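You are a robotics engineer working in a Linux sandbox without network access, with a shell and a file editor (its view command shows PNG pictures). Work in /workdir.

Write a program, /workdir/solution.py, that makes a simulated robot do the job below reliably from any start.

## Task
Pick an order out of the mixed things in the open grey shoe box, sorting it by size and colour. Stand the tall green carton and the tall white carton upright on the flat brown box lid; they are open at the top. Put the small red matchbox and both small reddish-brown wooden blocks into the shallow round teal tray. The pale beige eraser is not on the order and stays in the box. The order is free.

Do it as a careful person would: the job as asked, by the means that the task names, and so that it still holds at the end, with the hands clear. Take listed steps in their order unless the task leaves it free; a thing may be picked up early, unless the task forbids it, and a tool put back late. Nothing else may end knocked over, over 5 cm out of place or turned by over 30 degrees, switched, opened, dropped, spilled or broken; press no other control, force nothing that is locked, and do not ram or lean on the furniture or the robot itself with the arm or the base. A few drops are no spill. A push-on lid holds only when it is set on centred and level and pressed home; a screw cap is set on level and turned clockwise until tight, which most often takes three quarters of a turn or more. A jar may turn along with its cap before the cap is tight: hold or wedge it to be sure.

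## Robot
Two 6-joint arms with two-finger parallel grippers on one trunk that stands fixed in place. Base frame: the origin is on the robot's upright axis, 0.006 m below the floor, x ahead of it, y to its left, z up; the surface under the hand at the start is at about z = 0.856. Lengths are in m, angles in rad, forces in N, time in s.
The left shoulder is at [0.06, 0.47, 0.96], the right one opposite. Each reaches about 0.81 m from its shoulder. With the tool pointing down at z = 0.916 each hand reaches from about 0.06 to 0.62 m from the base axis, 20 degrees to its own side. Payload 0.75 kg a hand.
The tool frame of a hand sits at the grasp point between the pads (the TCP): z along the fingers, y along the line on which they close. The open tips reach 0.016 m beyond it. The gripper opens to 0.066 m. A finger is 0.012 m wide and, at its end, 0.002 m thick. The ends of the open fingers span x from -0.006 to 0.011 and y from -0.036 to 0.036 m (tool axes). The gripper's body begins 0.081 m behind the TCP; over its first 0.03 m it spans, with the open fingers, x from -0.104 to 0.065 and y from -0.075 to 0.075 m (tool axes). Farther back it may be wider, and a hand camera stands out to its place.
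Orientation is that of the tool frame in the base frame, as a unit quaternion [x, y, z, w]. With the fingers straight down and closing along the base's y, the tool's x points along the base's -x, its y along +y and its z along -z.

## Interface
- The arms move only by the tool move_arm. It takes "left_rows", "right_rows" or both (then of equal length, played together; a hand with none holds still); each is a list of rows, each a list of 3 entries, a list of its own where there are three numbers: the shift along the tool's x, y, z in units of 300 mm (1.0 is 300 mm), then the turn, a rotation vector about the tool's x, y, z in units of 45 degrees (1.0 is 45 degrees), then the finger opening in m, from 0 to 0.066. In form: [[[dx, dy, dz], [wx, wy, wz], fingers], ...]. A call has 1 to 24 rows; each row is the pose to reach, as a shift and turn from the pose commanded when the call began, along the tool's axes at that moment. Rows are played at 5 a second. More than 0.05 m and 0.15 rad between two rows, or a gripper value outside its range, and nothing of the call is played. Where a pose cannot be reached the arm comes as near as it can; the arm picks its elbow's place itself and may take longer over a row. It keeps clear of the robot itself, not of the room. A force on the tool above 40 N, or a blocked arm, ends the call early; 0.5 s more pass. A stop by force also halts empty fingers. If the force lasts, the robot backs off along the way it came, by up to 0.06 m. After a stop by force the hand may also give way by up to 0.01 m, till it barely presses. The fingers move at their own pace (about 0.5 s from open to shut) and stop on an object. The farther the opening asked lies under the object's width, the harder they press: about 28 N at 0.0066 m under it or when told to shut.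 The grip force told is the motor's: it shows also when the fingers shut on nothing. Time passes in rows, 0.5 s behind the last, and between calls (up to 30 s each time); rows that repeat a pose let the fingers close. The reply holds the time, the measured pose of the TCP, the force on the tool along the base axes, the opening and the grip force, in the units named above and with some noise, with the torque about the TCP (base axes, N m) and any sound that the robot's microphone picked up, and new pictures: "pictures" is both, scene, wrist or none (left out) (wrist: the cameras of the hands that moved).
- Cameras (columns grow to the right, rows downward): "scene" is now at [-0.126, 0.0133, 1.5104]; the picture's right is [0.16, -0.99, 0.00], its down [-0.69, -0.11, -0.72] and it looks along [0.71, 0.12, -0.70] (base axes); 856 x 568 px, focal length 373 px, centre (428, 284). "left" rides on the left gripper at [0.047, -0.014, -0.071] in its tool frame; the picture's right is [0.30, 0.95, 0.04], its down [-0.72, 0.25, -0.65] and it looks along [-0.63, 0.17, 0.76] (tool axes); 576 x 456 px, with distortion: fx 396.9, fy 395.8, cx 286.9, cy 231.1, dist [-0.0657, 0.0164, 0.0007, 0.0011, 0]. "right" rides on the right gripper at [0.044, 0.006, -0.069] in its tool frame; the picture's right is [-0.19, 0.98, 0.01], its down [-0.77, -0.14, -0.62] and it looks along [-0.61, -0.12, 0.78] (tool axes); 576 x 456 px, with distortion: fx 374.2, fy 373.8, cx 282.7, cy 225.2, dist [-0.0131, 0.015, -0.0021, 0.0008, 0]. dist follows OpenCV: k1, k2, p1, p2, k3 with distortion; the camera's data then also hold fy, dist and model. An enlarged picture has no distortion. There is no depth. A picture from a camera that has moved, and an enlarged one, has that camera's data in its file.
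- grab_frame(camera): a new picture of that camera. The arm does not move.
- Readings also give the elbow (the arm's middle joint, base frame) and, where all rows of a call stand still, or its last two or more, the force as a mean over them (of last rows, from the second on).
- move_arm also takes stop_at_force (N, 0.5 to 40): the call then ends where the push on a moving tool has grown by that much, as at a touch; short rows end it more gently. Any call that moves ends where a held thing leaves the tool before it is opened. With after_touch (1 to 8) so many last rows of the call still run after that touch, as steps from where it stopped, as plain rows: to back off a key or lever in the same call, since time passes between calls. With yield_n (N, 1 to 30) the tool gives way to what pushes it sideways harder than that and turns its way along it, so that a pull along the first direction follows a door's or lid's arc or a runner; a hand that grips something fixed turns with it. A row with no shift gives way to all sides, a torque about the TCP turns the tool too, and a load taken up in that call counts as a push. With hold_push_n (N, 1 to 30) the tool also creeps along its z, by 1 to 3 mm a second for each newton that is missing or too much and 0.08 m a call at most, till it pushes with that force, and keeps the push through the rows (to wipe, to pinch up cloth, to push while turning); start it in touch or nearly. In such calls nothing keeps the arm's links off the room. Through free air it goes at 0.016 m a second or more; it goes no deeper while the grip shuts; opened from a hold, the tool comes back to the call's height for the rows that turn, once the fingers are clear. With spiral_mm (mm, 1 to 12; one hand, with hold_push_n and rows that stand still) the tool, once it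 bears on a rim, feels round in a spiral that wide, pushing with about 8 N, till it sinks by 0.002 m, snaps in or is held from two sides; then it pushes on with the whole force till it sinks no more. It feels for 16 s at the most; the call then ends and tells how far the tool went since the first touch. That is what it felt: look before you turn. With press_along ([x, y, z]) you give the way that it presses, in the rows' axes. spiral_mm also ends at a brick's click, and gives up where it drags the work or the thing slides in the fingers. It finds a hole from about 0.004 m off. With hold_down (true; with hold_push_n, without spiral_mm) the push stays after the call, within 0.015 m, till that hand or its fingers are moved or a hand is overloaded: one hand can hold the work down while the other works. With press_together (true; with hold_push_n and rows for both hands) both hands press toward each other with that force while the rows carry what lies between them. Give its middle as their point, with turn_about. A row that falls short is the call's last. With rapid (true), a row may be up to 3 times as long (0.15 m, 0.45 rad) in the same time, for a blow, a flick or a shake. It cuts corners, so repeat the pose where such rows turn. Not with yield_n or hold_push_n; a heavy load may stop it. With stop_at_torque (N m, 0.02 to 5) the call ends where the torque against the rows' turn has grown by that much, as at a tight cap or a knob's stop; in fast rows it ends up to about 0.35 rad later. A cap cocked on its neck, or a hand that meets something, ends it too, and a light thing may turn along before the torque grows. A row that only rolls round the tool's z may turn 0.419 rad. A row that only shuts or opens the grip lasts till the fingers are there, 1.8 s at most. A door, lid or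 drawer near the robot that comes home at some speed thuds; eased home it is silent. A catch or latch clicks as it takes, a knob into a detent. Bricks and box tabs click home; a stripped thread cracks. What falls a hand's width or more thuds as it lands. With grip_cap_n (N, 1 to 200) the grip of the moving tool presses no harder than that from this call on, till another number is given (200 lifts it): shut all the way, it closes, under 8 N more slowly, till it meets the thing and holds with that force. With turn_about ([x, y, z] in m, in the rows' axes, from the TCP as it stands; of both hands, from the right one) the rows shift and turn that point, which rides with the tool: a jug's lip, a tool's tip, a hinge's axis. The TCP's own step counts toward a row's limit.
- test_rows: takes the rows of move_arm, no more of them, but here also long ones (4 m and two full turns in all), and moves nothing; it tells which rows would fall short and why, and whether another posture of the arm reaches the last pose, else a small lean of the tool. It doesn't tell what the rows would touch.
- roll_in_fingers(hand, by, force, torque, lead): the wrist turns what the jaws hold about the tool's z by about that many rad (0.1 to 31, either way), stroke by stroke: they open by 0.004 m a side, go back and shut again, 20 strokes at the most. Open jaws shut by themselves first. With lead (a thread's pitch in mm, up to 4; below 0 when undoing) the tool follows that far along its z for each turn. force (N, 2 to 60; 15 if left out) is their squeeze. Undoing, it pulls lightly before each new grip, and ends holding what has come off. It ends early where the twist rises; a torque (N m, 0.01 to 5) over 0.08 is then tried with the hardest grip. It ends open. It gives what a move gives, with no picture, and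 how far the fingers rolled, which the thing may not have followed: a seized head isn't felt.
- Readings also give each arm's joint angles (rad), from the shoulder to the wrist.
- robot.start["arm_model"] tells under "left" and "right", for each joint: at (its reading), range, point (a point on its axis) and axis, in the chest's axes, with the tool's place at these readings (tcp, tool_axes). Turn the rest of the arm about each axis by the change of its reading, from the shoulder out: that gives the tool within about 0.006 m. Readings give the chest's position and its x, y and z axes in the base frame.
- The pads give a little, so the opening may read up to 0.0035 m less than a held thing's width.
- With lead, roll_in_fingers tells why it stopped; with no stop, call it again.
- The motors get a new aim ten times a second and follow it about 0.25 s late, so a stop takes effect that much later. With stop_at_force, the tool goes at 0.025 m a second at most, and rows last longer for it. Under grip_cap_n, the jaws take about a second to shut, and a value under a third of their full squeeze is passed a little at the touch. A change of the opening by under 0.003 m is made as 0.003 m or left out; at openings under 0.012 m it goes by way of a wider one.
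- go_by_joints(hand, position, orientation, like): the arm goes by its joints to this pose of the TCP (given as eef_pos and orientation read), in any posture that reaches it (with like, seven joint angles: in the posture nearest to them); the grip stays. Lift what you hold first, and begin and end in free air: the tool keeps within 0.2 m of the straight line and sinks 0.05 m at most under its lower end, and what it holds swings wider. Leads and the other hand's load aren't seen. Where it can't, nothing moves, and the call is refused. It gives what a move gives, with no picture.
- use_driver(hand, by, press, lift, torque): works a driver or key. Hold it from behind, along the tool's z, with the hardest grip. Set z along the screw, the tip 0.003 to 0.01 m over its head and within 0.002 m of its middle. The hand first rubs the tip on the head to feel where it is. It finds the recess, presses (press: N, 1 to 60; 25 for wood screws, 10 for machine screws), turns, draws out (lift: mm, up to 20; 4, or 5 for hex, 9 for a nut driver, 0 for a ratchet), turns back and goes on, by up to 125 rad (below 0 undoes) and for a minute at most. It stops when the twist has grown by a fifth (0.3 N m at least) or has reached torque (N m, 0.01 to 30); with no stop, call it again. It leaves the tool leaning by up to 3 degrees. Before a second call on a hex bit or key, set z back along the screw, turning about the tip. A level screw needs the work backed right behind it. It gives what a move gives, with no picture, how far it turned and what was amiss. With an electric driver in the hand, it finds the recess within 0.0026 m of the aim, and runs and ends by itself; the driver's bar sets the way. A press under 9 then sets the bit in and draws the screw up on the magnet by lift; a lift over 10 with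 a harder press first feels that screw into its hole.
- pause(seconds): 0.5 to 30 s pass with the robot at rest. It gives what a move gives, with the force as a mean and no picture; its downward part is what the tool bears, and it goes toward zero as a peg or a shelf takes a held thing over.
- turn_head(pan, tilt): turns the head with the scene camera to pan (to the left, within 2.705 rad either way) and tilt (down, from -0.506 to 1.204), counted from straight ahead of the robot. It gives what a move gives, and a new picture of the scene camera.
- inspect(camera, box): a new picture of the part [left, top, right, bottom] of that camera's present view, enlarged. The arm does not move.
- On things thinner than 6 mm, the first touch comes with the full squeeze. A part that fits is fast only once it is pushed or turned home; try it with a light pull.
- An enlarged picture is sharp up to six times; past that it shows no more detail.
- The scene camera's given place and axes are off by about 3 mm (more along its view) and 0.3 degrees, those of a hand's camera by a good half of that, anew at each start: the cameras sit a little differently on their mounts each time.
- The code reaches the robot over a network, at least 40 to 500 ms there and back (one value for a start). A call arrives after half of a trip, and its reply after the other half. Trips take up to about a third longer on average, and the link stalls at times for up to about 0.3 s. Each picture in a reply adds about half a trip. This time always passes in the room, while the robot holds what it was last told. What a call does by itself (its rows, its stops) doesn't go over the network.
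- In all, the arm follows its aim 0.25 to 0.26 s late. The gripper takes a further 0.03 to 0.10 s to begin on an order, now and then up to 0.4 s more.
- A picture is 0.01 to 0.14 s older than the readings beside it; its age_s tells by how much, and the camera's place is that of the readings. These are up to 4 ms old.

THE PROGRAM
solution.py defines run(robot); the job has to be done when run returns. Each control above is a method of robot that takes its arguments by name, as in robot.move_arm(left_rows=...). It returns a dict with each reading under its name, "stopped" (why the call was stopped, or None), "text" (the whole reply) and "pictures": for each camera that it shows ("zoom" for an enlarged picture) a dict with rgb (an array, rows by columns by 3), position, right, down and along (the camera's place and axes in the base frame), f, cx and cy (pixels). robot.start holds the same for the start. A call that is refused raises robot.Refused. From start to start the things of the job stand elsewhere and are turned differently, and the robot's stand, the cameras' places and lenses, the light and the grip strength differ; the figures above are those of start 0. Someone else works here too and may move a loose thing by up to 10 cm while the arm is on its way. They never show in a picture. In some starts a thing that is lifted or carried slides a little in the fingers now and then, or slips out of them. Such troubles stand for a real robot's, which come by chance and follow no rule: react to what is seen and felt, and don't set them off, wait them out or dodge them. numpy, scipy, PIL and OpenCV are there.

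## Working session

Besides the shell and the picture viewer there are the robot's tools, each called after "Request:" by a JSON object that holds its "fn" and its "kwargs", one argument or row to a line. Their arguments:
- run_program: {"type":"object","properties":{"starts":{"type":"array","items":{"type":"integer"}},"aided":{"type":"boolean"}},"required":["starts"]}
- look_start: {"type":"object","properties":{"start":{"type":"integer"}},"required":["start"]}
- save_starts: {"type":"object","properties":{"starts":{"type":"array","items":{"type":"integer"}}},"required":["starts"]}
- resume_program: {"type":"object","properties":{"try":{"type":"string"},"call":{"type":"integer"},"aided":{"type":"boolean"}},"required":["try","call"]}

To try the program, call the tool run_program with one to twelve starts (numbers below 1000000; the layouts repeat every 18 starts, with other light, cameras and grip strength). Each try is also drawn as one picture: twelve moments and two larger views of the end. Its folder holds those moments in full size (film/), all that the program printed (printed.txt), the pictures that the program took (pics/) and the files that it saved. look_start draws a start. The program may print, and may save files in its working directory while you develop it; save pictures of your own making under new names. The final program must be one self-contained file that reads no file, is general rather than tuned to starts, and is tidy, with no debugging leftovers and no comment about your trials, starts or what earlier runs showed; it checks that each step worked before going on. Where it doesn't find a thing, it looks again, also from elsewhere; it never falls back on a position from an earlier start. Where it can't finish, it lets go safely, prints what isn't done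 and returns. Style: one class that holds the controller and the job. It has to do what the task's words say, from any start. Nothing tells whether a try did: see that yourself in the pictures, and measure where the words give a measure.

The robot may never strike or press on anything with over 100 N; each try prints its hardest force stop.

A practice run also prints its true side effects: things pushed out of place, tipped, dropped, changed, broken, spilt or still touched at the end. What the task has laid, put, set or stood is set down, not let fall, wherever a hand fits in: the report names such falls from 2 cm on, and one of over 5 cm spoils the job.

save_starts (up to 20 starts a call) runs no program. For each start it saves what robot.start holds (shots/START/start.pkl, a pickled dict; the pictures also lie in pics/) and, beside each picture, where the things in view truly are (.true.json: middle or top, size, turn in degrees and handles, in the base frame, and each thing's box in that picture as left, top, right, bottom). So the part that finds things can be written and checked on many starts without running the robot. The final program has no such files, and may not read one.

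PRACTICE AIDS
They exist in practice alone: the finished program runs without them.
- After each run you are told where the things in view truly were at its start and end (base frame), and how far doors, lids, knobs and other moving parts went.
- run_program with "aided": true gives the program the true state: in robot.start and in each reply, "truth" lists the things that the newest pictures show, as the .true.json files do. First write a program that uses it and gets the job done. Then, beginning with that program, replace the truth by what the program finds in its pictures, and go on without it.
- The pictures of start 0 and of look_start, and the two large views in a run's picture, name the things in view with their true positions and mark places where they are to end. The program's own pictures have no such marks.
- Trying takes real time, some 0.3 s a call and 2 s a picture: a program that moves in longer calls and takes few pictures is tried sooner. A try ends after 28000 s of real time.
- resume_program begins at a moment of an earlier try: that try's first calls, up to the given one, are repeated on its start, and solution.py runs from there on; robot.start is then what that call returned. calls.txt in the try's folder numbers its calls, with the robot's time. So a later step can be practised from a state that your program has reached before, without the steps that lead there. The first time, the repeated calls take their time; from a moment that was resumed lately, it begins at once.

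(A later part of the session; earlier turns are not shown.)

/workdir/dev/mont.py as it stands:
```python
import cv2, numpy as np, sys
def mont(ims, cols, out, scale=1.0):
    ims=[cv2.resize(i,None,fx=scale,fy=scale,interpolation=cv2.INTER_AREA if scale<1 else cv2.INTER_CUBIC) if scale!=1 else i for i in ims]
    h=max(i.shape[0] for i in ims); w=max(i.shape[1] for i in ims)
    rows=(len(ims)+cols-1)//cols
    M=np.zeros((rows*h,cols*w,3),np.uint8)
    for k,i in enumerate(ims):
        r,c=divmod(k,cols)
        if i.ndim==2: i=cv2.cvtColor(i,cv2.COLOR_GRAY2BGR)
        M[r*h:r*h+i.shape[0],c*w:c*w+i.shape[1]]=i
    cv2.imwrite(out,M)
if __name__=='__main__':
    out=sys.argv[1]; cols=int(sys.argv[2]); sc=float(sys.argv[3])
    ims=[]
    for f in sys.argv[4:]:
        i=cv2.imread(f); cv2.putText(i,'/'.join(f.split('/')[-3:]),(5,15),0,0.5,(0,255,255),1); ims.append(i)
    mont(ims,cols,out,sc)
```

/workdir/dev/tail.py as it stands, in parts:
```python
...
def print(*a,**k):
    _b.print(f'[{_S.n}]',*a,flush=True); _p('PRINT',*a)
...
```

Request:
{"fn": "run_program", "kwargs": {
  "starts": [0,4,6,17,13,8]
}}

```text
start 0: the program ran to its end; ended at 356 s after 155 calls; force stops 0; side effects: none; picture: runs/010_start0/film.png
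truly, at the start (base frame, m): pasta box middle [0.447, 0.14, 0.949], turned 8.0 degrees; box lid middle [0.448, 0.361, 0.874], turned -94.0 degrees; fragrant rice box middle [0.437, 0.067, 0.947], turned -176.0 degrees; matchbox middle [0.439, -0.022, 0.867], turned -76.0 degrees; teal lid top [0.433, -0.334, 0.86], turned -173.0 degrees; cedar block middle [0.509, -0.015, 0.869], turned 140.0 degrees; cedar block middle [0.384, -0.011, 0.869], turned 89.0 degrees; shoe box middle [0.432, 0.027, 0.916], turned -94.0 degrees; suede eraser middle [0.469, -0.096, 0.87], turned -94.0 degrees; tub lid middle [0.433, -0.334, 0.866], turned -173.0 degrees
truly, at the end (base frame, m): pasta box middle [0.455, 0.415, 0.98], turned 23.0 degrees; box lid middle [0.449, 0.361, 0.873], turned -94.0 degrees; fragrant rice box middle [0.453, 0.302, 0.978], turned -176.0 degrees; matchbox middle [0.468, -0.341, 0.867], turned -45.0 degrees; teal lid top [0.424, -0.344, 0.86], turned -172.0 degrees; cedar block middle [0.399, -0.299, 0.87], turned 162.0 degrees; cedar block middle [0.412, -0.38, 0.87], turned 65.0 degrees; tub lid middle [0.424, -0.344, 0.866], turned -172.0 degrees; serving spoon middle [0.607, -0.348, 0.922], turned -92.0 degrees; mesh scourer middle [0.609, -0.474, 0.901]; steel bowl middle [0.689, -0.379, 0.982], turned -94.0 degrees; right table drawer middle [0.462, -0.4, 0.755], slid to 0.0 (shut 0.0, open 0.32)
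truly, parts that move: shoe tongue turns from 0 (shut) to 60 (open) degrees: -1.1 at the start, -1.1 to 0.1 on the way, -1.1 at the end; left table drawer slides from 0 (shut) to 320 (open) mm: 0 at the start, 0 to 0 on the way, 0 at the end; right eyelet flap turns from 0 (shut) to 95 (open) degrees: -0.4 at the start, -0.4 to -0.4 on the way, -0.4 at the end; shoe tongue turns from 0 (shut) to 60 (open) degrees: -1.1 at the start, -1.1 to -1.1 on the way, -1.1 at the end; shoe tongue turns from 0 (shut) to 60 (open) degrees: -0.3 at the start, -0.3 to -0.3 on the way, -0.3 at the end; shoe tongue turns from 0 (shut) to 60 (open) degrees: 0.1 at the start, 0.1 to 0.1 on the way, 0.1 at the end; shoe tongue turns from 0 (shut) to 60 (open) degrees: 0 at the start, 0 to 0 on the way, 0 at the end; left eyelet flap turns from 0 (shut) to 95 (open) degrees: -0.5 at the start, -0.5 to -0.5 on the way, -0.5 at the end
[155] END real 299 cpu 28

start 4: the program ran to its end; ended at 412 s after 185 calls; force stops 0; side effects: none; picture: runs/010_start4/film.png
truly, at the start (base frame, m): pasta box middle [0.386, 0.03, 0.943], turned -166.0 degrees; box lid middle [0.377, 0.257, 0.86], turned -89.0 degrees; fragrant rice box middle [0.391, -0.041, 0.933], turned 15.0 degrees; matchbox middle [0.33, -0.124, 0.853], turned 146.0 degrees; teal lid top [0.362, -0.377, 0.846], turned 166.0 degrees; cedar block middle [0.448, -0.128, 0.855], turned 41.0 degrees; cedar block middle [0.395, -0.117, 0.855], turned -94.0 degrees; shoe box middle [0.389, -0.077, 0.902], turned -89.0 degrees; suede eraser middle [0.436, -0.196, 0.856], turned -89.0 degrees; tub lid middle [0.362, -0.377, 0.852], turned 166.0 degrees
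truly, at the end (base frame, m): pasta box middle [0.377, 0.314, 0.974], turned -166.0 degrees; box lid middle [0.377, 0.257, 0.86], turned -89.0 degrees; fragrant rice box middle [0.38, 0.201, 0.964], turned 15.0 degrees; matchbox middle [0.346, -0.426, 0.853], turned 86.0 degrees; teal lid top [0.369, -0.385, 0.846], turned 166.0 degrees; cedar block middle [0.35, -0.352, 0.855], turned 71.0 degrees; cedar block middle [0.405, -0.388, 0.855], turned -110.0 degrees; tub lid middle [0.369, -0.385, 0.852], turned 166.0 degrees; serving spoon middle [0.595, -0.435, 0.908], turned -87.0 degrees; steel bowl middle [0.68, -0.46, 0.968], turned -89.0 degrees; mesh scourer middle [0.608, -0.561, 0.887]; suede eraser middle [0.438, -0.189, 0.856], turned -89.0 degrees
truly, parts that move: upper cupboard door turns from 0 (shut) to 105 (open) degrees: 0 at the start, 0 to 0 on the way, 0 at the end; shoe tongue turns from 0 (shut) to 60 (open) degrees: -1.1 at the start, -1.1 to 0.1 on the way, -1.1 at the end; left table drawer slides from 0 (shut) to 320 (open) mm: 0 at the start, 0 to 0 on the way, 0 at the end; right eyelet flap turns from 0 (shut) to 95 (open) degrees: -0.4 at the start, -0.4 to -0.4 on the way, -0.4 at the end; shoe tongue turns from 0 (shut) to 60 (open) degrees: -1.1 at the start, -1.1 to -1.1 on the way, -1.1 at the end; shoe tongue turns from 0 (shut) to 60 (open) degrees: -0.3 at the start, -0.3 to -0.3 on the way, -0.3 at the end; shoe tongue turns from 0 (shut) to 60 (open) degrees: 0.1 at the start, 0.1 to 0.1 on the way, 0.1 at the end; shoe tongue turns from 0 (shut) to 60 (open) degrees: 0 at the start, 0 to 0 on the way, 0 at the end
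[185] END real 360 cpu 32

start 6: the program ran to its end; ended at 542 s after 213 calls; force stops 0; side effects: none; picture: runs/010_start6/film.png
truly, at the start (base frame, m): pasta box middle [0.368, 0.021, 0.944], turned -168.0 degrees; box lid middle [0.344, 0.24, 0.869], turned -84.0 degrees; fragrant rice box middle [0.388, -0.057, 0.935], turned -172.0 degrees; matchbox middle [0.334, -0.138, 0.862], turned 96.0 degrees; teal lid top [0.437, -0.455, 0.855], turned -5.0 degrees; cedar block middle [0.46, -0.113, 0.866], turned -80.0 degrees; cedar block middle [0.393, -0.131, 0.866], turned 156.0 degrees; suede eraser middle [0.442, -0.207, 0.865], turned -84.0 degrees; shoe box middle [0.384, -0.092, 0.912], turned -84.0 degrees; tub lid middle [0.437, -0.455, 0.862], turned -5.0 degrees; left table drawer middle [0.424, 0.091, 0.751], slid to 0.0 (shut 0.0, open 0.32); serving spoon middle [0.621, -0.431, 0.918], turned -82.0 degrees; left sneaker's shoelace middle [0.633, 0.032, 0.88]; lace end middle [0.676, -0.14, 0.908]; drinking glass middle [0.692, -0.328, 0.907], turned -84.0 degrees; shoe tongue middle [0.698, -0.118, 0.945], turned to -1.1 degrees (shut 0.0, open 60.0)
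truly, at the end (base frame, m): pasta box middle [0.344, 0.294, 0.975], turned -167.0 degrees; box lid middle [0.344, 0.24, 0.869], turned -84.0 degrees; fragrant rice box middle [0.354, 0.179, 0.966], turned -157.0 degrees; matchbox middle [0.428, -0.422, 0.862], turned 170.0 degrees; teal lid top [0.441, -0.459, 0.855], turned -3.0 degrees; cedar block middle [0.427, -0.491, 0.866], turned -79.0 degrees; cedar block middle [0.492, -0.452, 0.866], turned 157.0 degrees; tub lid middle [0.441, -0.459, 0.862], turned -3.0 degrees; serving spoon middle [0.621, -0.431, 0.918], turned -82.0 degrees; suede eraser middle [0.441, -0.213, 0.865], turned -84.0 degrees; steel bowl middle [0.707, -0.448, 0.978], turned -84.0 degrees; shoe tongue middle [0.707, 0.404, 0.978], turned to 0.1 degrees (shut 0.0, open 60.0); mesh scourer middle [0.644, -0.555, 0.897]
truly, parts that move: left table drawer slides from 0 (shut) to 320 (open) mm: 0 at the start, 0 to 0 on the way, 0 at the end; shoe tongue turns from 0 (shut) to 60 (open) degrees: -1.1 at the start, -1.1 to 0.1 on the way, 0.1 at the end; right eyelet flap turns from 0 (shut) to 95 (open) degrees: -0.4 at the start, -0.4 to -0.4 on the way, -0.4 at the end; shoe tongue turns from 0 (shut) to 60 (open) degrees: 0 at the start, 0 to 0 on the way, 0 at the end; left eyelet flap turns from 0 (shut) to 95 (open) degrees: -0.5 at the start, -0.5 to -0.5 on the way, -0.5 at the end; shoe tongue turns from 0 (shut) to 60 (open) degrees: 0.1 at the start, 0.1 to 0.1 on the way, 0.1 at the end; shoe tongue turns from 0 (shut) to 60 (open) degrees: -0.3 at the start, -0.3 to -0.3 on the way, -0.3 at the end; shoe tongue turns from 0 (shut) to 60 (open) degrees: -1.1 at the start, -1.1 to -1.1 on the way, -1.1 at the end
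[24] Setback: the fingers do not get down around the green carton
[39] Setback: the fingers do not get down around the green carton
[161] Setback: the block is not where it was
[213] END real 506 cpu 73

start 17: the program ran to its end; ended at 208 s after 82 calls; force stops 1, the hardest at 40 N; side effects: pantry rice box is still touched; picture: runs/010_start17/film.png
truly, at the start (base frame, m): pasta box middle [0.347, -0.057, 0.956], turned -20.0 degrees; box lid middle [0.349, 0.164, 0.872], turned -92.0 degrees; fragrant rice box middle [0.349, -0.139, 0.95], turned 178.0 degrees; teal lid top [0.327, -0.471, 0.858], turned -112.0 degrees; cedar block middle [0.409, -0.224, 0.869], turned 70.0 degrees; cedar block middle [0.346, -0.211, 0.869], turned -150.0 degrees; tub lid middle [0.327, -0.471, 0.865], turned -112.0 degrees; suede eraser middle [0.383, -0.293, 0.868], turned -92.0 degrees; serving spoon middle [0.529, -0.54, 0.921], turned -90.0 degrees; shoe box middle [0.342, -0.171, 0.915], turned -92.0 degrees; drinking glass middle [0.614, -0.448, 0.91], turned -92.0 degrees; steel bowl middle [0.611, -0.569, 0.981], turned -92.0 degrees; wooden stirring paddle middle [0.616, -0.497, 0.92], turned -92.0 degrees; lace end middle [0.624, -0.259, 0.911]; shoe tongue middle [0.65, -0.241, 0.948], turned to -1.1 degrees (shut 0.0, open 60.0); lace end middle [0.682, -0.368, 0.911]
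truly, at the end (base frame, m): pasta box middle [0.35, 0.215, 0.987], turned -20.0 degrees; box lid middle [0.349, 0.164, 0.872], turned -92.0 degrees; fragrant rice box middle [0.348, -0.095, 1.013], turned 148.0 degrees; matchbox middle [0.287, -0.208, 0.865], turned -92.0 degrees; teal lid top [0.327, -0.471, 0.858], turned -112.0 degrees; cedar block middle [0.41, -0.223, 0.869], turned 70.0 degrees; cedar block middle [0.347, -0.211, 0.869], turned -150.0 degrees; shoe box middle [0.343, -0.17, 0.915], turned -92.0 degrees; suede eraser middle [0.384, -0.292, 0.868], turned -92.0 degrees; tub lid middle [0.327, -0.471, 0.865], turned -112.0 degrees; left sneaker's shoelace middle [0.609, -0.099, 0.883]; left table drawer middle [0.407, 0.005, 0.754], slid to 0.0 (shut 0.0, open 0.32); serving spoon middle [0.529, -0.54, 0.921], turned -90.0 degrees; shoe tongue middle [0.65, -0.241, 0.948], turned to -1.1 degrees (shut 0.0, open 60.0); lace end middle [0.624, -0.259, 0.911]; steel bowl middle [0.611, -0.569, 0.981], turned -92.0 degrees
truly, parts that move: shoe tongue turns from 0 (shut) to 60 (open) degrees: -1.1 at the start, -1.1 to 0.1 on the way, -1.1 at the end; shoe tongue turns from 0 (shut) to 60 (open) degrees: -1.1 at the start, -1.1 to -1.1 on the way, -1.1 at the end; shoe tongue turns from 0 (shut) to 60 (open) degrees: -1.1 at the start, -1.1 to -1.1 on the way, -1.1 at the end; right table drawer slides from 0 (shut) to 320 (open) mm: 0 at the start, 0 to 0 on the way, 0 at the end; left table drawer slides from 0 (shut) to 320 (open) mm: 0 at the start, 0 to 0 on the way, 0 at the end; right eyelet flap turns from 0 (shut) to 95 (open) degrees: -0.4 at the start, -0.4 to -0.4 on the way, -0.4 at the end; shoe tongue turns from 0 (shut) to 60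 (open) degrees: -0.3 at the start, -0.3 to -0.3 on the way, -0.3 at the end; shoe tongue turns from 0 (shut) to 60 (open) degrees: 0 at the start, 0 to 0 on the way, 0 at the end
[82] Setback: the left arm stopped: stopped in row 9 (left hand): the force on the tool passed its limit at 40 N (the readings are from after the stop); the commanded pose is now the measured one
[82] END real 184 cpu 18

start 13: the program ran to its end; ended at 541 s after 219 calls; force stops 0; side effects: none; picture: runs/010_start13/film.png
truly, at the start (base frame, m): pasta box middle [0.472, 0.123, 0.952], turned -175.0 degrees; box lid middle [0.436, 0.348, 0.863], turned -85.0 degrees; fragrant rice box middle [0.474, 0.044, 0.934], turned -169.0 degrees; matchbox middle [0.484, -0.055, 0.857], turned 125.0 degrees; teal lid top [0.486, -0.373, 0.85], turned -179.0 degrees; cedar block middle [0.528, -0.018, 0.859], turned 109.0 degrees; cedar block middle [0.421, -0.058, 0.859], turned -86.0 degrees; shoe box middle [0.472, 0.008, 0.906], turned -85.0 degrees; suede eraser middle [0.527, -0.108, 0.86], turned -85.0 degrees; tub lid middle [0.486, -0.373, 0.856], turned -179.0 degrees; left table drawer middle [0.514, 0.19, 0.745], slid to 0.0 (shut 0.0, open 0.32)
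truly, at the end (base frame, m): pasta box middle [0.478, 0.124, 0.952], turned -176.0 degrees; box lid middle [0.436, 0.348, 0.863], turned -85.0 degrees; fragrant rice box middle [0.477, 0.045, 0.934], turned -169.0 degrees; matchbox middle [0.533, -0.395, 0.857], turned 126.0 degrees; teal lid top [0.48, -0.38, 0.85], turned -179.0 degrees; cedar block middle [0.531, -0.018, 0.859], turned 108.0 degrees; cedar block middle [0.468, -0.352, 0.859], turned -117.0 degrees; tub lid middle [0.48, -0.38, 0.856], turned -179.0 degrees
truly, parts that move: left table drawer slides from 0 (shut) to 320 (open) mm: 0 at the start, 0 to 0 on the way, 0 at the end; shoe tongue turns from 0 (shut) to 60 (open) degrees: -1.1 at the start, -1.1 to 0.1 on the way, -1.1 at the end; right eyelet flap turns from 0 (shut) to 95 (open) degrees: -0.4 at the start, -0.4 to -0.4 on the way, -0.4 at the end; left eyelet flap turns from 0 (shut) to 95 (open) degrees: -0.6 at the start, -0.6 to -0.6 on the way, -0.6 at the end; shoe tongue turns from 0 (shut) to 60 (open) degrees: -1.1 at the start, -1.1 to -1.1 on the way, -1.1 at the end; shoe tongue turns from 0 (shut) to 60 (open) degrees: -0.3 at the start, -0.3 to -0.3 on the way, -0.3 at the end; shoe tongue turns from 0 (shut) to 60 (open) degrees: 0 at the start, 0 to 0 on the way, 0 at the end; shoe tongue turns from 0 (shut) to 60 (open) degrees: 0.1 at the start, 0.1 to 0.1 on the way, 0.1 at the end
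[26] Setback: the fingers do not get down around the green carton
[41] Setback: the fingers do not get down around the green carton
[56] Setback: the fingers do not get down around the green carton
[71] Setback: the fingers do not get down around the green carton
[86] Setback: the fingers do not get down around the green carton
[101] Setback: the fingers do not get down around the green carton
[146] Setback: the fingers do not get down around the block
[160] Setback: the fingers do not get down around the block
[174] Setback: the fingers do not get down around the block
[188] Setback: the fingers do not get down around the block
[219] END real 452 cpu 63

start 8: the program ran to its end; ended at 422 s after 155 calls; force stops 0; side effects: none; picture: runs/010_start8/film.png
truly, at the start (base frame, m): pasta box middle [0.42, 0.125, 0.952], turned -13.0 degrees; box lid middle [0.442, 0.354, 0.864], turned -94.0 degrees; fragrant rice box middle [0.414, 0.048, 0.929], turned 160.0 degrees; matchbox middle [0.355, -0.018, 0.857], turned 78.0 degrees; teal lid top [0.397, -0.364, 0.85], turned -175.0 degrees; cedar block middle [0.412, -0.036, 0.86], turned -158.0 degrees; cedar block middle [0.484, -0.017, 0.86], turned 123.0 degrees; shoe box middle [0.41, 0.01, 0.906], turned -96.0 degrees; suede eraser middle [0.443, -0.114, 0.86], turned -96.0 degrees; left table drawer middle [0.485, 0.182, 0.746], slid to 0.0 (shut 0.0, open 0.32); tub lid middle [0.397, -0.364, 0.857], turned -175.0 degrees; lace end middle [0.686, -0.095, 0.903]
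truly, at the end (base frame, m): pasta box middle [0.451, 0.411, 0.983], turned 17.0 degrees; box lid middle [0.443, 0.354, 0.864], turned -94.0 degrees; fragrant rice box middle [0.443, 0.268, 0.96], turned 174.0 degrees; matchbox middle [0.378, -0.321, 0.857], turned 78.0 degrees; teal lid top [0.394, -0.356, 0.85], turned -175.0 degrees; cedar block middle [0.433, -0.361, 0.86], turned -128.0 degrees; cedar block middle [0.378, -0.396, 0.86], turned 86.0 degrees; tub lid middle [0.394, -0.356, 0.857], turned -175.0 degrees; serving spoon middle [0.573, -0.369, 0.913], turned -94.0 degrees; mesh scourer middle [0.571, -0.495, 0.891]; steel bowl middle [0.654, -0.403, 0.972], turned -96.0 degrees; right table drawer middle [0.427, -0.417, 0.746], slid to 0.0 (shut 0.0, open 0.32)
truly, parts that move: left table drawer slides from 0 (shut) to 320 (open) mm: 0 at the start, 0 to 0 on the way, 0 at the end; shoe tongue turns from 0 (shut) to 60 (open) degrees: -1.1 at the start, -1.1 to 0.1 on the way, -1.1 at the end; right eyelet flap turns from 0 (shut) to 95 (open) degrees: -0.4 at the start, -0.4 to -0.4 on the way, -0.4 at the end; left eyelet flap turns from 0 (shut) to 95 (open) degrees: -0.6 at the start, -0.6 to -0.6 on the way, -0.6 at the end; shoe tongue turns from 0 (shut) to 60 (open) degrees: -1.1 at the start, -1.1 to -1.1 on the way, -1.1 at the end; shoe tongue turns from 0 (shut) to 60 (open) degrees: -1.1 at the start, -1.1 to -1.1 on the way, -1.1 at the end; right table drawer slides from 0 (shut) to 320 (open) mm: 0 at the start, 0 to 0 on the way, 0 at the end
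[155] END real 347 cpu 30
```

```bash
cd /workdir && sed -n 1,48p runs/010_start13/log.txt | cut -c1-200; echo ...; grep -n "" runs/010_start13/log.txt | sed -n '/^1[0-9][0-9]:\[13[5-9]/,/\[160/p' | cut -c1-200 | head -30
```

```text
[ 10  15.2] survey box[470  11 847] y6 s[220 320 120] m0.83
[ 10  15.2] survey lid[432 349 846] y6 s[208 307  35] m0.80
[ 10  15.2] survey tray[ 487 -370  847] y0 s[208 208  21] m0.87
[ 10  15.2] survey green carton[471 125 851] y5 s[125  58 209] m0.77
[ 10  15.2] survey white carton[473  47 851] y12 s[113  47 167] m0.81
[ 13  24.9]   align [ 1  5 -5 -8 63 36] 0.75
[ 15  28.8]   align [  5   4   2 -15  11   1] 0.68
[ 15  28.8] calibrated left [-15   2   3  33  24  42   2   3   3]
[ 15  28.8] measured green carton[469 124 851] y6 s[129  60 205] m0.69
[ 15  28.8] measured white carton[471  47 851] y12 s[113  47 165] m0.79
[ 15  28.8] PLAN 0.6 left green carton g0.6 w60/66 [180   0  36] off[ -8   0 167] back[ 0  0 90] -> lid[426 406 882] tw0
[ 19  47.3]   align [-2  2 -1  2 10  4] 0.73
[ 19  47.3] again green carton[468 125 852] y6 s[129  60 205] m0.74 shift [-1  0  1]
[ 20  49.7]   l [ 461  123 1094] lag [1 0 0] F [  8 -12   8] w 66 sag [ 1 15  1  1  4 -2]
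[ 21  51.3]   l [ 460  122 1073] lag [ 0 -1 -6] F [ 12 -16   8] w 66 sag 
[ 22  53.4]   l [ 460  123 1044] lag [ 1 -1 -4] F [ 11 -15   5] w 66 sag 
[ 23  55.4]   l [ 459  123 1040] lag [ 0 -1 21] F [  1 -10  27] w 66 sag 
[ 25  57.8]   fingers left 0.066 0.0659 0.0
[ 26  60.7]   l [ 459  122 1127] lag [-1 -1 -5] F [-15  19 -13] w 66 sag [ 0 16  7  4  3 -1]
[ 26  60.7] PRINT Setback: the fingers do not get down around the green carton
[ 30  72.9] around False 0.90 0.84 0.84 0.68 0.80
[ 30  72.9] PLAN 0.6 left green carton g0.6 w60/66 [180   0  36] off[ -8   0 167] back[ 0  0 90] -> lid[426 406 882] tw0
[ 34  89.2]   align [-1  0  0  1  1  4] 0.78
[ 34  89.2] again green carton[468 124 852] y5 s[129  60 205] m0.74 shift [ 0 -1  0]
[ 35  91.6]   l [ 460  120 1090] lag [ 1 -3 -4] F [ 13 -18   8] w 66 sag [ 0 25  0  5  3 -2]
[ 36  93.2]   l [ 459  123 1075] lag [-1 -1 -4] F [ 14 -20   8] w 66 sag 
[ 37  95.3]   l [ 458  123 1048] lag [-2  0 -1] F [ 10 -14   6] w 66 sag 
[ 38  97.3]   l [ 459  122 1041] lag [-1 -1 22] F [ 1 -9 24] w 66 sag 
[ 40  99.8]   fingers left 0.066 0.0659 0.0
[ 41 102.4]   l [ 460  122 1127] lag [ 1  0 -5] F [-14  20 -14] w 66 sag [-3 19  3  5  4 -4]
[ 41 102.4] PRINT Setback: the fingers do not get down around the green carton
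[ 45 114.6] around False 0.86 0.84 0.84 0.68 0.81
[ 45 114.6] PLAN 0.6 left green carton g0.6 w60/66 [180   0  36] off[ -8   0 167] back[ 0  0 90] -> lid[426 406 882] tw0
[ 49 131.0]   align [-1  0  0  3 -2  3] 0.74
[ 49 131.0] again green carton[468 124 853] y5 s[129  60 205] m0.74 shift [0 0 0]
[ 50 133.5]   l [ 462  121 1090] lag [ 2 -2 -4] F [ 12 -17   8] w 66 sag [-1 22  4  2  0  3]
[ 51 135.1]   l [ 460  121 1074] lag [ 0 -2 -6] F [ 15 -19   8] w 66 sag 
[ 52 137.1]   l [ 459  121 1048] lag [-1 -2 -1] F [ 11 -15   6] w 66 sag 
[ 53 139.2]   l [ 459  121 1041] lag [-1 -2 21] F [ 0 -9 25] w 66 sag 
[ 55 141.6]   fingers left 0.066 0.0659 0.1
[ 56 144.2]   l [ 457  121 1127] lag [-2 -1 -4] F [-15  20 -14] w 66 sag [ 1  9 15  5 -2  2]
[ 56 144.2] PRINT Setback: the fingers do not get down around the green carton
[ 60 156.3] around False 0.84 0.84 0.84 0.70 0.79
[ 60 156.3] PLAN 0.6 left green carton g0.6 w60/66 [180   0  36] off[ -8   0 167] back[ 0  0 90] -> lid[426 406 882] tw0
[ 64 172.7]   align [-2 -1  0  3 -7  1] 0.75
[ 64 172.7] again green carton[468 123 853] y5 s[129  60 205] m0.73 shift [0 0 0]
[ 65 175.2]   l [ 459  119 1088] lag [-1 -3 -7] F [ 15 -20   9] w 66 sag [ 2 28  6  3 -1  3]
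[ 66 176.8]   l [ 460  122 1081] lag [1 0 1] F [ 12 -17   8] w 66 sag 
...
104:[135 346.5] tray: matchbox[ 537 -389  851] y-54 s[51 29 13] m0.98
105:[137 354.1]   align [ 0  0  1  0 -1  1] 0.64
106:[137 354.1] box: block[419 -54 851] y-86 s[52 31 21] m0.84 block[524 -17 851] y-70 s[54 33 22] m0.82 eraser[ 524 -102  851] y-84 s[54 27 20] m0.79
107:[137 354.1] PLAN 3.3 right block g2.5 w31/44 [  0 -10   8] off[ 4  2 20] back[ 0  9 53] -> tray[ 465 -339  851] tw0
108:[139 360.4]   align [0 0 0 0 0 0] 0.00
109:[139 360.4] again block[420 -54 852] y-86 s[52 31 21] m0.89 shift [ 1 -1  0]
110:[140 362.5]   r [429 -57 917] lag [0 1 2] F [-2 -2  4] w 44 sag [-1 15  6  0 -2 -2]
111:[141 363.9]   r [427 -57 908] lag [-1  1  1] F [-4 -5  2] w 44 sag [ 1 13  7  0 -4 -6]
112:[142 365.7]   r [426 -60 893] lag [ 1 -1  4] F [ -8 -10   5] w 44 sag 
113:[143 367.8]   r [425 -59 890] lag [ 3 -1 19] F [-11 -16  17] w 44 sag 
114:[145 370.2]   fingers right 0.0439470305919481 0.0435 0.0
115:[146 372.4]   r [435 -59 928] lag [  0  -1 -16] F [ 0  1 -8] w 44 sag [-1 36  1 -1  3  0]
116:[146 372.4] PRINT Setback: the fingers do not get down around the block
117:[147 377.5]   r [ 323 -469 1185] lag [-7  1  5] F [10  1 10] w 44 sag [ 2 13  8  2  4  1]
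118:[148 377.5] around False 0.75 0.84 0.89 0.71 0.76
119:[149 377.5] tray: matchbox[ 537 -389  851] y-54 s[51 29 13] m0.98
120:[151 385.2]   align [ 1 -2  0 -6  1 -3] 0.67
121:[151 385.2] box: block[419 -55 851] y-86 s[51 31 20] m0.83 block[524 -15 851] y-70 s[53 32 21] m0.79 eraser[ 525 -105  851] y-84 s[53 27 19] m0.77
122:[151 385.2] PLAN 4.9 right block g3.7 w31/44 [  0 -10  16] off[ 6  2 20] back[ 0  9 53] -> tray[ 465 -412  851] tw0
123:[153 392.2]   align [0 0 0 0 0 0] 0.00
124:[153 392.2] again block[420 -55 852] y-86 s[52 31 21] m0.91 shift [1 0 0]
125:[154 394.1]   r [430 -60 912] lag [ 1  0 -3] F [-8 -7  1] w 44 sag [ 0 19  8 -1 -4 -3]
126:[155 395.6]   r [429 -62 906] lag [ 1 -1 -1] F [6 4 5] w 44 sag [-2 20 10 -1 -5 -5]
127:[156 397.5]   r [425 -59 893] lag [0 2 4] F [ 6  4 10] w 44 sag 
128:[157 399.3]   r [426 -58 895] lag [ 4  3 23] F [16  8 25] w 44 sag 
129:[159 401.8]   fingers right 0.0435385583384035 0.0435 0.0
130:[160 404.0]   r [434 -57 940] lag [-2  0 -9] F [6 6 1] w 44 sag [ 2 19 16 -2 -5 -3]
```

```bash
cd /workdir && sed -n 1,50p runs/010_start6/log.txt | cut -c1-200; echo; tail -22 runs/010_start17/log.txt | cut -c1-220
```

```text
[  2   7.0]   l [ 326  473 1187] lag [-4  3  7] F [ 7 -1  9] w 66 sag [-19   3   6  13   3 -18]
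[ 10  16.4] survey box[388 -89 855] y6 s[220 320 120] m0.87
[ 10  16.4] survey lid[346 242 854] y6 s[208 308  35] m0.87
[ 10  16.4] survey tray[ 442 -451  855] y0 s[208 208  21] m0.88
[ 10  16.4] survey green carton[369  25 859] y15 s[115  53 183] m0.84
[ 10  16.4] survey white carton[394 -54 859] y8 s[107  45 155] m0.76
[ 13  26.8]   align [ 1  3  2 21 17 15] 0.63
[ 14  30.6]   l [ 309  -12 1161] lag [ 3 -2 -8] F [ 13 -17   8] w 66 sag [ 1 26 10 -4 -1  0]
[ 15  31.7]   align [  2   3  -2 -16  -3   2] 0.68
[ 15  31.7] calibrated left [-7 -5 -1 -3 22 12  1  0  1]
[ 15  31.7] measured green carton[369  25 859] y15 s[115  53 184] m0.83
[ 15  31.7] measured white carton[387 -54 859] y8 s[106  45 159] m0.76
[ 15  31.7] PLAN 1.4 left green carton g1.2 w53/66 [180   3  30] off[ -8   4 147] back[ 0  4 89] -> lid[339 299 890] tw0
[ 17  52.0]   l [ 357   31 1103] lag [-2  1  9] F [ 1 -6  8] w 66 sag [ 2 17 -1  1  5 -6]
[ 18  53.0]   align [ -2   0  -3  -6  -2 -10] 0.56
[ 18  53.0] again green carton[363  25 859] y13 s[115  53 184] m0.84 shift [-6  1  0]
[ 19  55.7]   l [ 353   30 1079] lag [-1 -1 -1] F [-4  9 -2] w 66 sag [ 3 15  6  1 -1  1]
[ 20  57.4]   l [ 355   30 1065] lag [1 0 0] F [-4  4  0] w 66 sag 
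[ 21  59.5]   l [ 356   27 1045] lag [ 1 -1 10] F [  3 -15  19] w 66 sag 
[ 23  62.0]   fingers left 0.066 0.066 0.1
[ 24  64.7]   l [ 357   26 1124] lag [  1  -5 -12] F [ 0 -2 -7] w 66 sag [ 0 30  3  2 -1  1]
[ 24  64.7] PRINT Setback: the fingers do not get down around the green carton
[ 27  76.9]   l [ 324  470 1186] lag [-6  0  6] F [ 8 -2  8] w 66 sag [-3 12  3  5  1 -5]
[ 28  76.9] around False 0.88 0.85 0.81 0.84 0.73
[ 28  76.9] PLAN 1.5 left green carton g1.2 w53/66 [180   3  24] off[ -7   4 148] back[ 0  4 88] -> lid[339 299 890] tw0
[ 32 102.1]   align [ 0  0  0 -5  0  0] 0.55
[ 32 102.1] again green carton[364  24 860] y12 s[115  53 185] m0.87 shift [-4  0  1]
[ 33 104.9]   l [ 355   28 1081] lag [-1 -2  0] F [-4 10 -4] w 66 sag [ 0 19  2  3  5  0]
[ 34 106.6]   l [ 355   27 1067] lag [-1 -2  1] F [-7 14 -6] w 66 sag 
[ 35 108.6]   l [ 356   27 1035] lag [ 0 -1 -2] F [-5 12 -3] w 66 sag 
[ 36 110.7]   l [ 357   24 1023] lag [ 0 -2 15] F [  5 -13  21] w 66 sag 
[ 38 113.2]   fingers left 0.066 0.066 0.2
[ 39 115.9]   l [ 358   24 1100] lag [  1  -3 -12] F [ 2 -1 -6] w 66 sag [ 1 33 -2 -1  6 -1]
[ 39 115.9] PRINT Setback: the fingers do not get down around the green carton
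[ 43 128.2] around False 0.86 0.85 0.81 0.75 0.71
[ 43 128.2] PLAN 0.7 left green carton g0.6 w53/66 [180   0  36] off[ -8   0 146] back[ 0  0 90] -> lid[339 299 890] tw0
[ 47 152.9]   align [ 1  4 -2  1  2  3] 0.55
[ 47 152.9] again green carton[366  25 863] y13 s[116  54 186] m0.78 shift [1 1 3]
[ 48 155.5]   l [ 356   22 1085] lag [-1 -2  1] F [-4 10 -2] w 66 sag [ 3 11 12  2 -4  2]
[ 49 157.2]   l [ 358   23 1066] lag [ 1  0 -3] F [-8 20 -8] w 66 sag 
[ 50 159.4]   l [ 359   24 1037] lag [ 1  0 -2] F [ 1 -4  7] w 66 sag 
[ 51 161.5]   l [ 358   24 1008] lag [ 1  0 -1] F [ 1 -5  5] w 66 sag 
[ 52 163.3]   fingers left 0 0.0575 24.7
[ 53 165.3]   l [ 358   24 1028] lag [  0   0 -10] F [ -9  23 -13] w 58 sag [ 0 23 15  8 -2  0]
[ 54 166.8]   l [ 358   23 1030] lag [ 1  0 -7] F [ -7  17 -12] w 58 sag [-2 34 12 13  0 -3]
[ 55 169.4]   l [ 341   44 1150] lag [ 0 -3 -8] F [  1  -2 -12] w 58 sag [-1 49  9 13  5 -5]
[ 56 170.9]   l [ 340   47 1161] lag [-1  0  3] F [  8 -23   5] w 58 sag [ 2 49  2 10  9 -8]
[ 57 175.2]   l [ 329  300 1158] lag [-3  3  5] F [  6 -12   3] w 58 sag [ 2 30  8 10  3 -1]
[ 58 175.2] around False 0.91 0.84 0.84 0.75 0.83
[ 59 178.2]   l [ 331  299 1063] lag [-1  2  4] F [-2 -1  1] w 58 sag [ 1 19  9 10  2 -1]

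[ 61 153.1]   r [ 343  -90 1002] lag [ 0  1 -1] F [1 4 0] w 50 sag 
[ 62 154.9]   r [343 -91 996] lag [ 0  0 -1] F [2 7 4] w 50 sag 
[ 63 156.7]   r [343 -91 996] lag [0 0 5] F [ 3 12 14] w 50 sag 
[ 64 158.5]   r [344 -91 996] lag [ 1  0 11] F [ 2  8 17] w 50 sag 
[ 66 161.5]   fingers right 0.066 0.066 0.0
[ 67 164.4]   r [ 345  -88 1081] lag [  1   3 -10] F [ 1  2 -7] w 66 sag [ 0 31  2  2  4  1]
[ 69 174.7]   r [ 324 -470 1186] lag [-6  0  6] F [ 8  1 10] w 66 sag [ 2  9  6  0  1 -2]
[ 70 174.7] around False 0.88 0.84 0.87 0.79 0.88
[ 70 174.7] PLAN 0.5 left white carton g0.4 w51/66 [180   0  48] off[ -9   0 140] back[ 0  0 92] -> lid[349  73 892] tw0
[ 73 190.8]   l [ 342  -97 1085] lag [ 0 -3 -8] F [-7 22 -7] w 66 sag [ 2 19  4 -1  3  2]
[ 74 192.0]   align [ 1  0  1 -2 -3 -3] 0.61
[ 74 192.0] again white carton[348 -98 863] y-32 s[123  52 181] m0.80 shift [-3  1  1]
[ 75 194.7]   l [ 339  -93 1077] lag [-1 -1 -2] F [ 0 -2  4] w 66 sag [ 3 21  4  0  2  3]
[ 76 196.5]   l [ 339  -93 1066] lag [-1  0  2] F [ 1 -4  7] w 66 sag 
[ 77 198.6]   l [ 339  -92 1033] lag [-1  0  0] F [ 2 -5  6] w 66 sag 
[ 78 200.8]   l [ 340  -92 1004] lag [0 1 1] F [ 0 -4  6] w 66 sag 
[ 79 202.2]   fingers left 0 0.0505 25.9
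[ 80 204.4]   l [ 338  -90 1017] lag [ -2   2 -15] F [ -4  12 -14] w 50 sag [ 4 30 18  6  3  8]
[ 81 205.9]   l [ 339  -93 1025] lag [-1  0 -7] F [ -2   9 -13] w 50 sag [ 4 40 13 16 11 -2]
[ 82 208.3] TEXT stopped in row 9 (left hand): the force on the tool passed its limit at 40 N (the readings are from after the stop); the commanded pose is now the measured one ['stops so far: 1, the hardest at 40 N', 's
[ 82 208.3] PRINT Setback: the left arm stopped: stopped in row 9 (left hand): the force on the tool passed its limit at 40 N (the readings are from after the stop); the commanded pose is now the measured one
[ 82 208.3] PRINT END real 184 cpu 18
```

```bash
cd /workdir && python3 dev/mont.py view/m.png 3 1.0 runs/010_start13/v015_cal0.jpg runs/010_start13/v015_cal1.jpg runs/010_start13/v019_again.jpg runs/010_start6/v018_again.jpg runs/010_start13/v137_box.jpg runs/010_start13/v139_again.jpg; cat runs/010_start17/calls.txt | tail -3 | cut -c1-600; python3 - <<'E'
import json,glob
for s in (13,6):
    for f in glob.glob(f'/workdir/shots/{s}/pics/*scene*.true.json'):
        d=json.load(open(f))
        for o in (d if isinstance(d,list) else d.get('things',d)):
            if any(k in o['name'] for k in ('pasta','rice','cedar')): print(s,{k:o[k] for k in o if k!='box'})
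E
```

```text
80 204.4 s move_arm
81 205.9 s move_arm
82 208.3 s move_arm
13 {'name': 'pasta box', 'centre': [0.472, 0.123, 0.952], 'size': [0.13, 0.06, 0.205], 'yaw': -175.0, 'tilt': 0, 'foot_top_z': [0.85, 1.054]}
13 {'name': 'fragrant rice box', 'centre': [0.474, 0.044, 0.934], 'size': [0.114, 0.048, 0.169], 'yaw': -169.0, 'tilt': 0, 'foot_top_z': [0.85, 1.018]}
13 {'name': 'cedar block', 'centre': [0.528, -0.018, 0.859], 'size': [0.054, 0.032, 0.019], 'yaw': 109.0, 'tilt': 0, 'foot_top_z': [0.85, 0.869]}
13 {'name': 'cedar block', 'centre': [0.421, -0.058, 0.859], 'size': [0.054, 0.032, 0.019], 'yaw': -86.0, 'tilt': 0, 'foot_top_z': [0.85, 0.869]}
6 {'name': 'pasta box', 'centre': [0.368, 0.021, 0.944], 'size': [0.128, 0.059, 0.176], 'yaw': -168.0, 'tilt': 0, 'foot_top_z': [0.855, 1.032]}
6 {'name': 'fragrant rice box', 'centre': [0.388, -0.057, 0.935], 'size': [0.108, 0.045, 0.16], 'yaw': -172.0, 'tilt': 0, 'foot_top_z': [0.855, 1.015]}
6 {'name': 'cedar block', 'centre': [0.46, -0.113, 0.866], 'size': [0.052, 0.031, 0.021], 'yaw': -80.0, 'tilt': 0, 'foot_top_z': [0.855, 0.877]}
6 {'name': 'cedar block', 'centre': [0.393, -0.131, 0.866], 'size': [0.052, 0.031, 0.021], 'yaw': 156.0, 'tilt': 0, 'foot_top_z': [0.855, 0.877]}
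```

View /workdir/view/m.png

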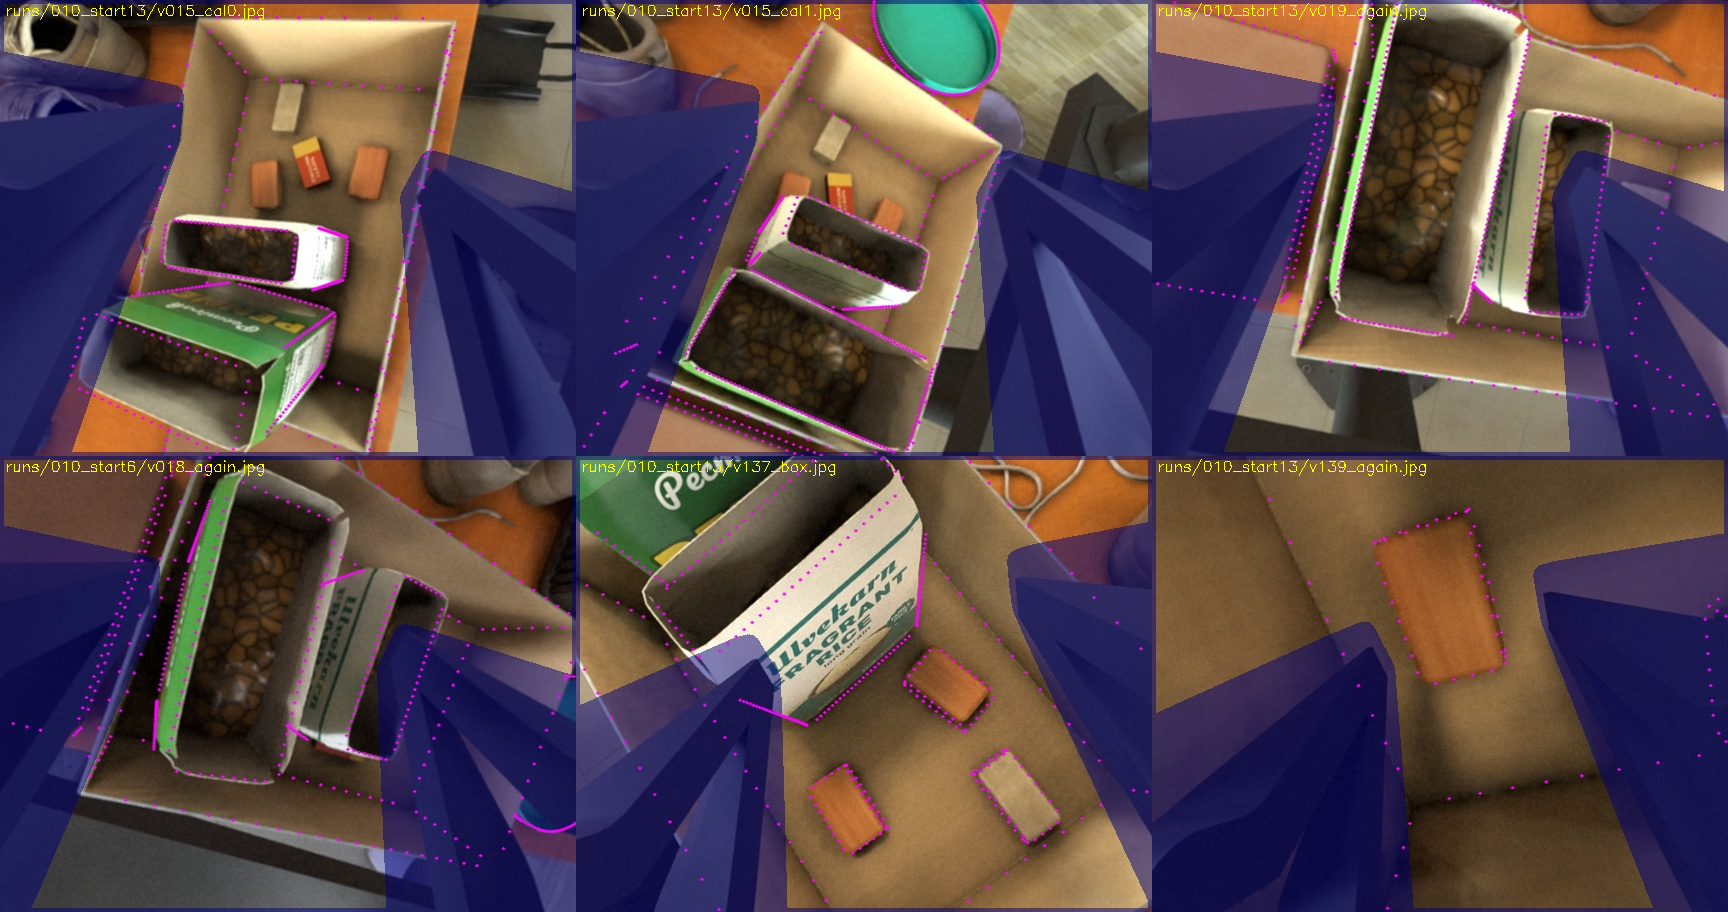

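```bash
cd /workdir && python3 - <<'E'
import cv2
a=cv2.imread('runs/010_start6/v028_around.jpg'); print(a.shape)
E
ls runs/010_start6/pics | head -20; python3 dev/mont.py view/m.png 3 1.0 runs/010_start6/v015_cal0.jpg runs/010_start6/v015_cal1.jpg runs/010_start6/v028_around.jpg; grep TEXT runs/010_start17/log.txt
python3 - <<'E'
import json,glob
for s in range(18):
    for f in glob.glob(f'/workdir/shots/{s}/pics/*scene*.true.json'):
        d=json.load(open(f))
        print(s,[(o['name'][:5],o['size'],round(o['size'][2]/o['size'][0],3)) for o in (d if isinstance(d,list) else d.get('things',d)) if any(k in o['name'] for k in ('pasta','rice'))])
E
```

```text
(568, 856, 3)
000_left.json
000_left.png
000_right.json
000_right.png
000_scene.json
000_scene.png
009_scene.json
009_scene.png
010_zoom.json
010_zoom.png
011_zoom.json
011_zoom.png
012_zoom.json
012_zoom.png
013_zoom.json
013_zoom.png
016_left.json
016_left.png
018_left.json
018_left.png
[ 82 208.3] TEXT stopped in row 9 (left hand): the force on the tool passed its limit at 40 N (the readings are from after the stop); the commanded pose is now the measured one ['stops so far: 1, the hardest at 40 N', 'stopped in row 9 (left hand): the force on the tool passed its limit at 40 N (the readings are from after the stop); the commanded pose is now the measured one']
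0 [('pasta', [0.114, 0.053, 0.179], 1.57), ('fragr', [0.118, 0.049, 0.175], 1.483)]
1 [('pasta', [0.125, 0.057, 0.18], 1.44), ('fragr', [0.123, 0.051, 0.182], 1.48)]
2 [('pasta', [0.128, 0.059, 0.182], 1.422), ('fragr', [0.122, 0.051, 0.18], 1.475)]
3 [('pasta', [0.114, 0.052, 0.202], 1.772), ('fragr', [0.117, 0.049, 0.172], 1.47)]
4 [('pasta', [0.123, 0.057, 0.195], 1.585), ('fragr', [0.118, 0.049, 0.175], 1.483)]
5 [('pasta', [0.128, 0.059, 0.178], 1.391), ('fragr', [0.118, 0.049, 0.175], 1.483)]
6 [('pasta', [0.128, 0.059, 0.176], 1.375), ('fragr', [0.108, 0.045, 0.16], 1.481)]
7 [('pasta', [0.13, 0.06, 0.204], 1.569), ('fragr', [0.118, 0.049, 0.175], 1.483)]
8 [('pasta', [0.13, 0.06, 0.203], 1.562), ('fragr', [0.106, 0.044, 0.157], 1.481)]
9 [('pasta', [0.128, 0.059, 0.194], 1.516), ('fragr', [0.111, 0.046, 0.164], 1.477)]
10 [('pasta', [0.116, 0.053, 0.197], 1.698), ('fragr', [0.122, 0.051, 0.181], 1.484)]
11 [('pasta', [0.127, 0.058, 0.181], 1.425), ('fragr', [0.119, 0.05, 0.176], 1.479)]
12 [('pasta', [0.118, 0.054, 0.185], 1.568), ('fragr', [0.111, 0.046, 0.165], 1.486)]
13 [('pasta', [0.13, 0.06, 0.205], 1.577), ('fragr', [0.114, 0.048, 0.169], 1.482)]
14 [('pasta', [0.119, 0.055, 0.192], 1.613), ('fragr', [0.114, 0.048, 0.168], 1.474)]
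15 [('pasta', [0.117, 0.054, 0.206], 1.761), ('fragr', [0.12, 0.05, 0.178], 1.483)]
16 [('pasta', [0.128, 0.059, 0.18], 1.406), ('fragr', [0.109, 0.046, 0.162], 1.486)]
17 [('pasta', [0.117, 0.054, 0.194], 1.658), ('fragr', [0.124, 0.052, 0.183], 1.476)]
```

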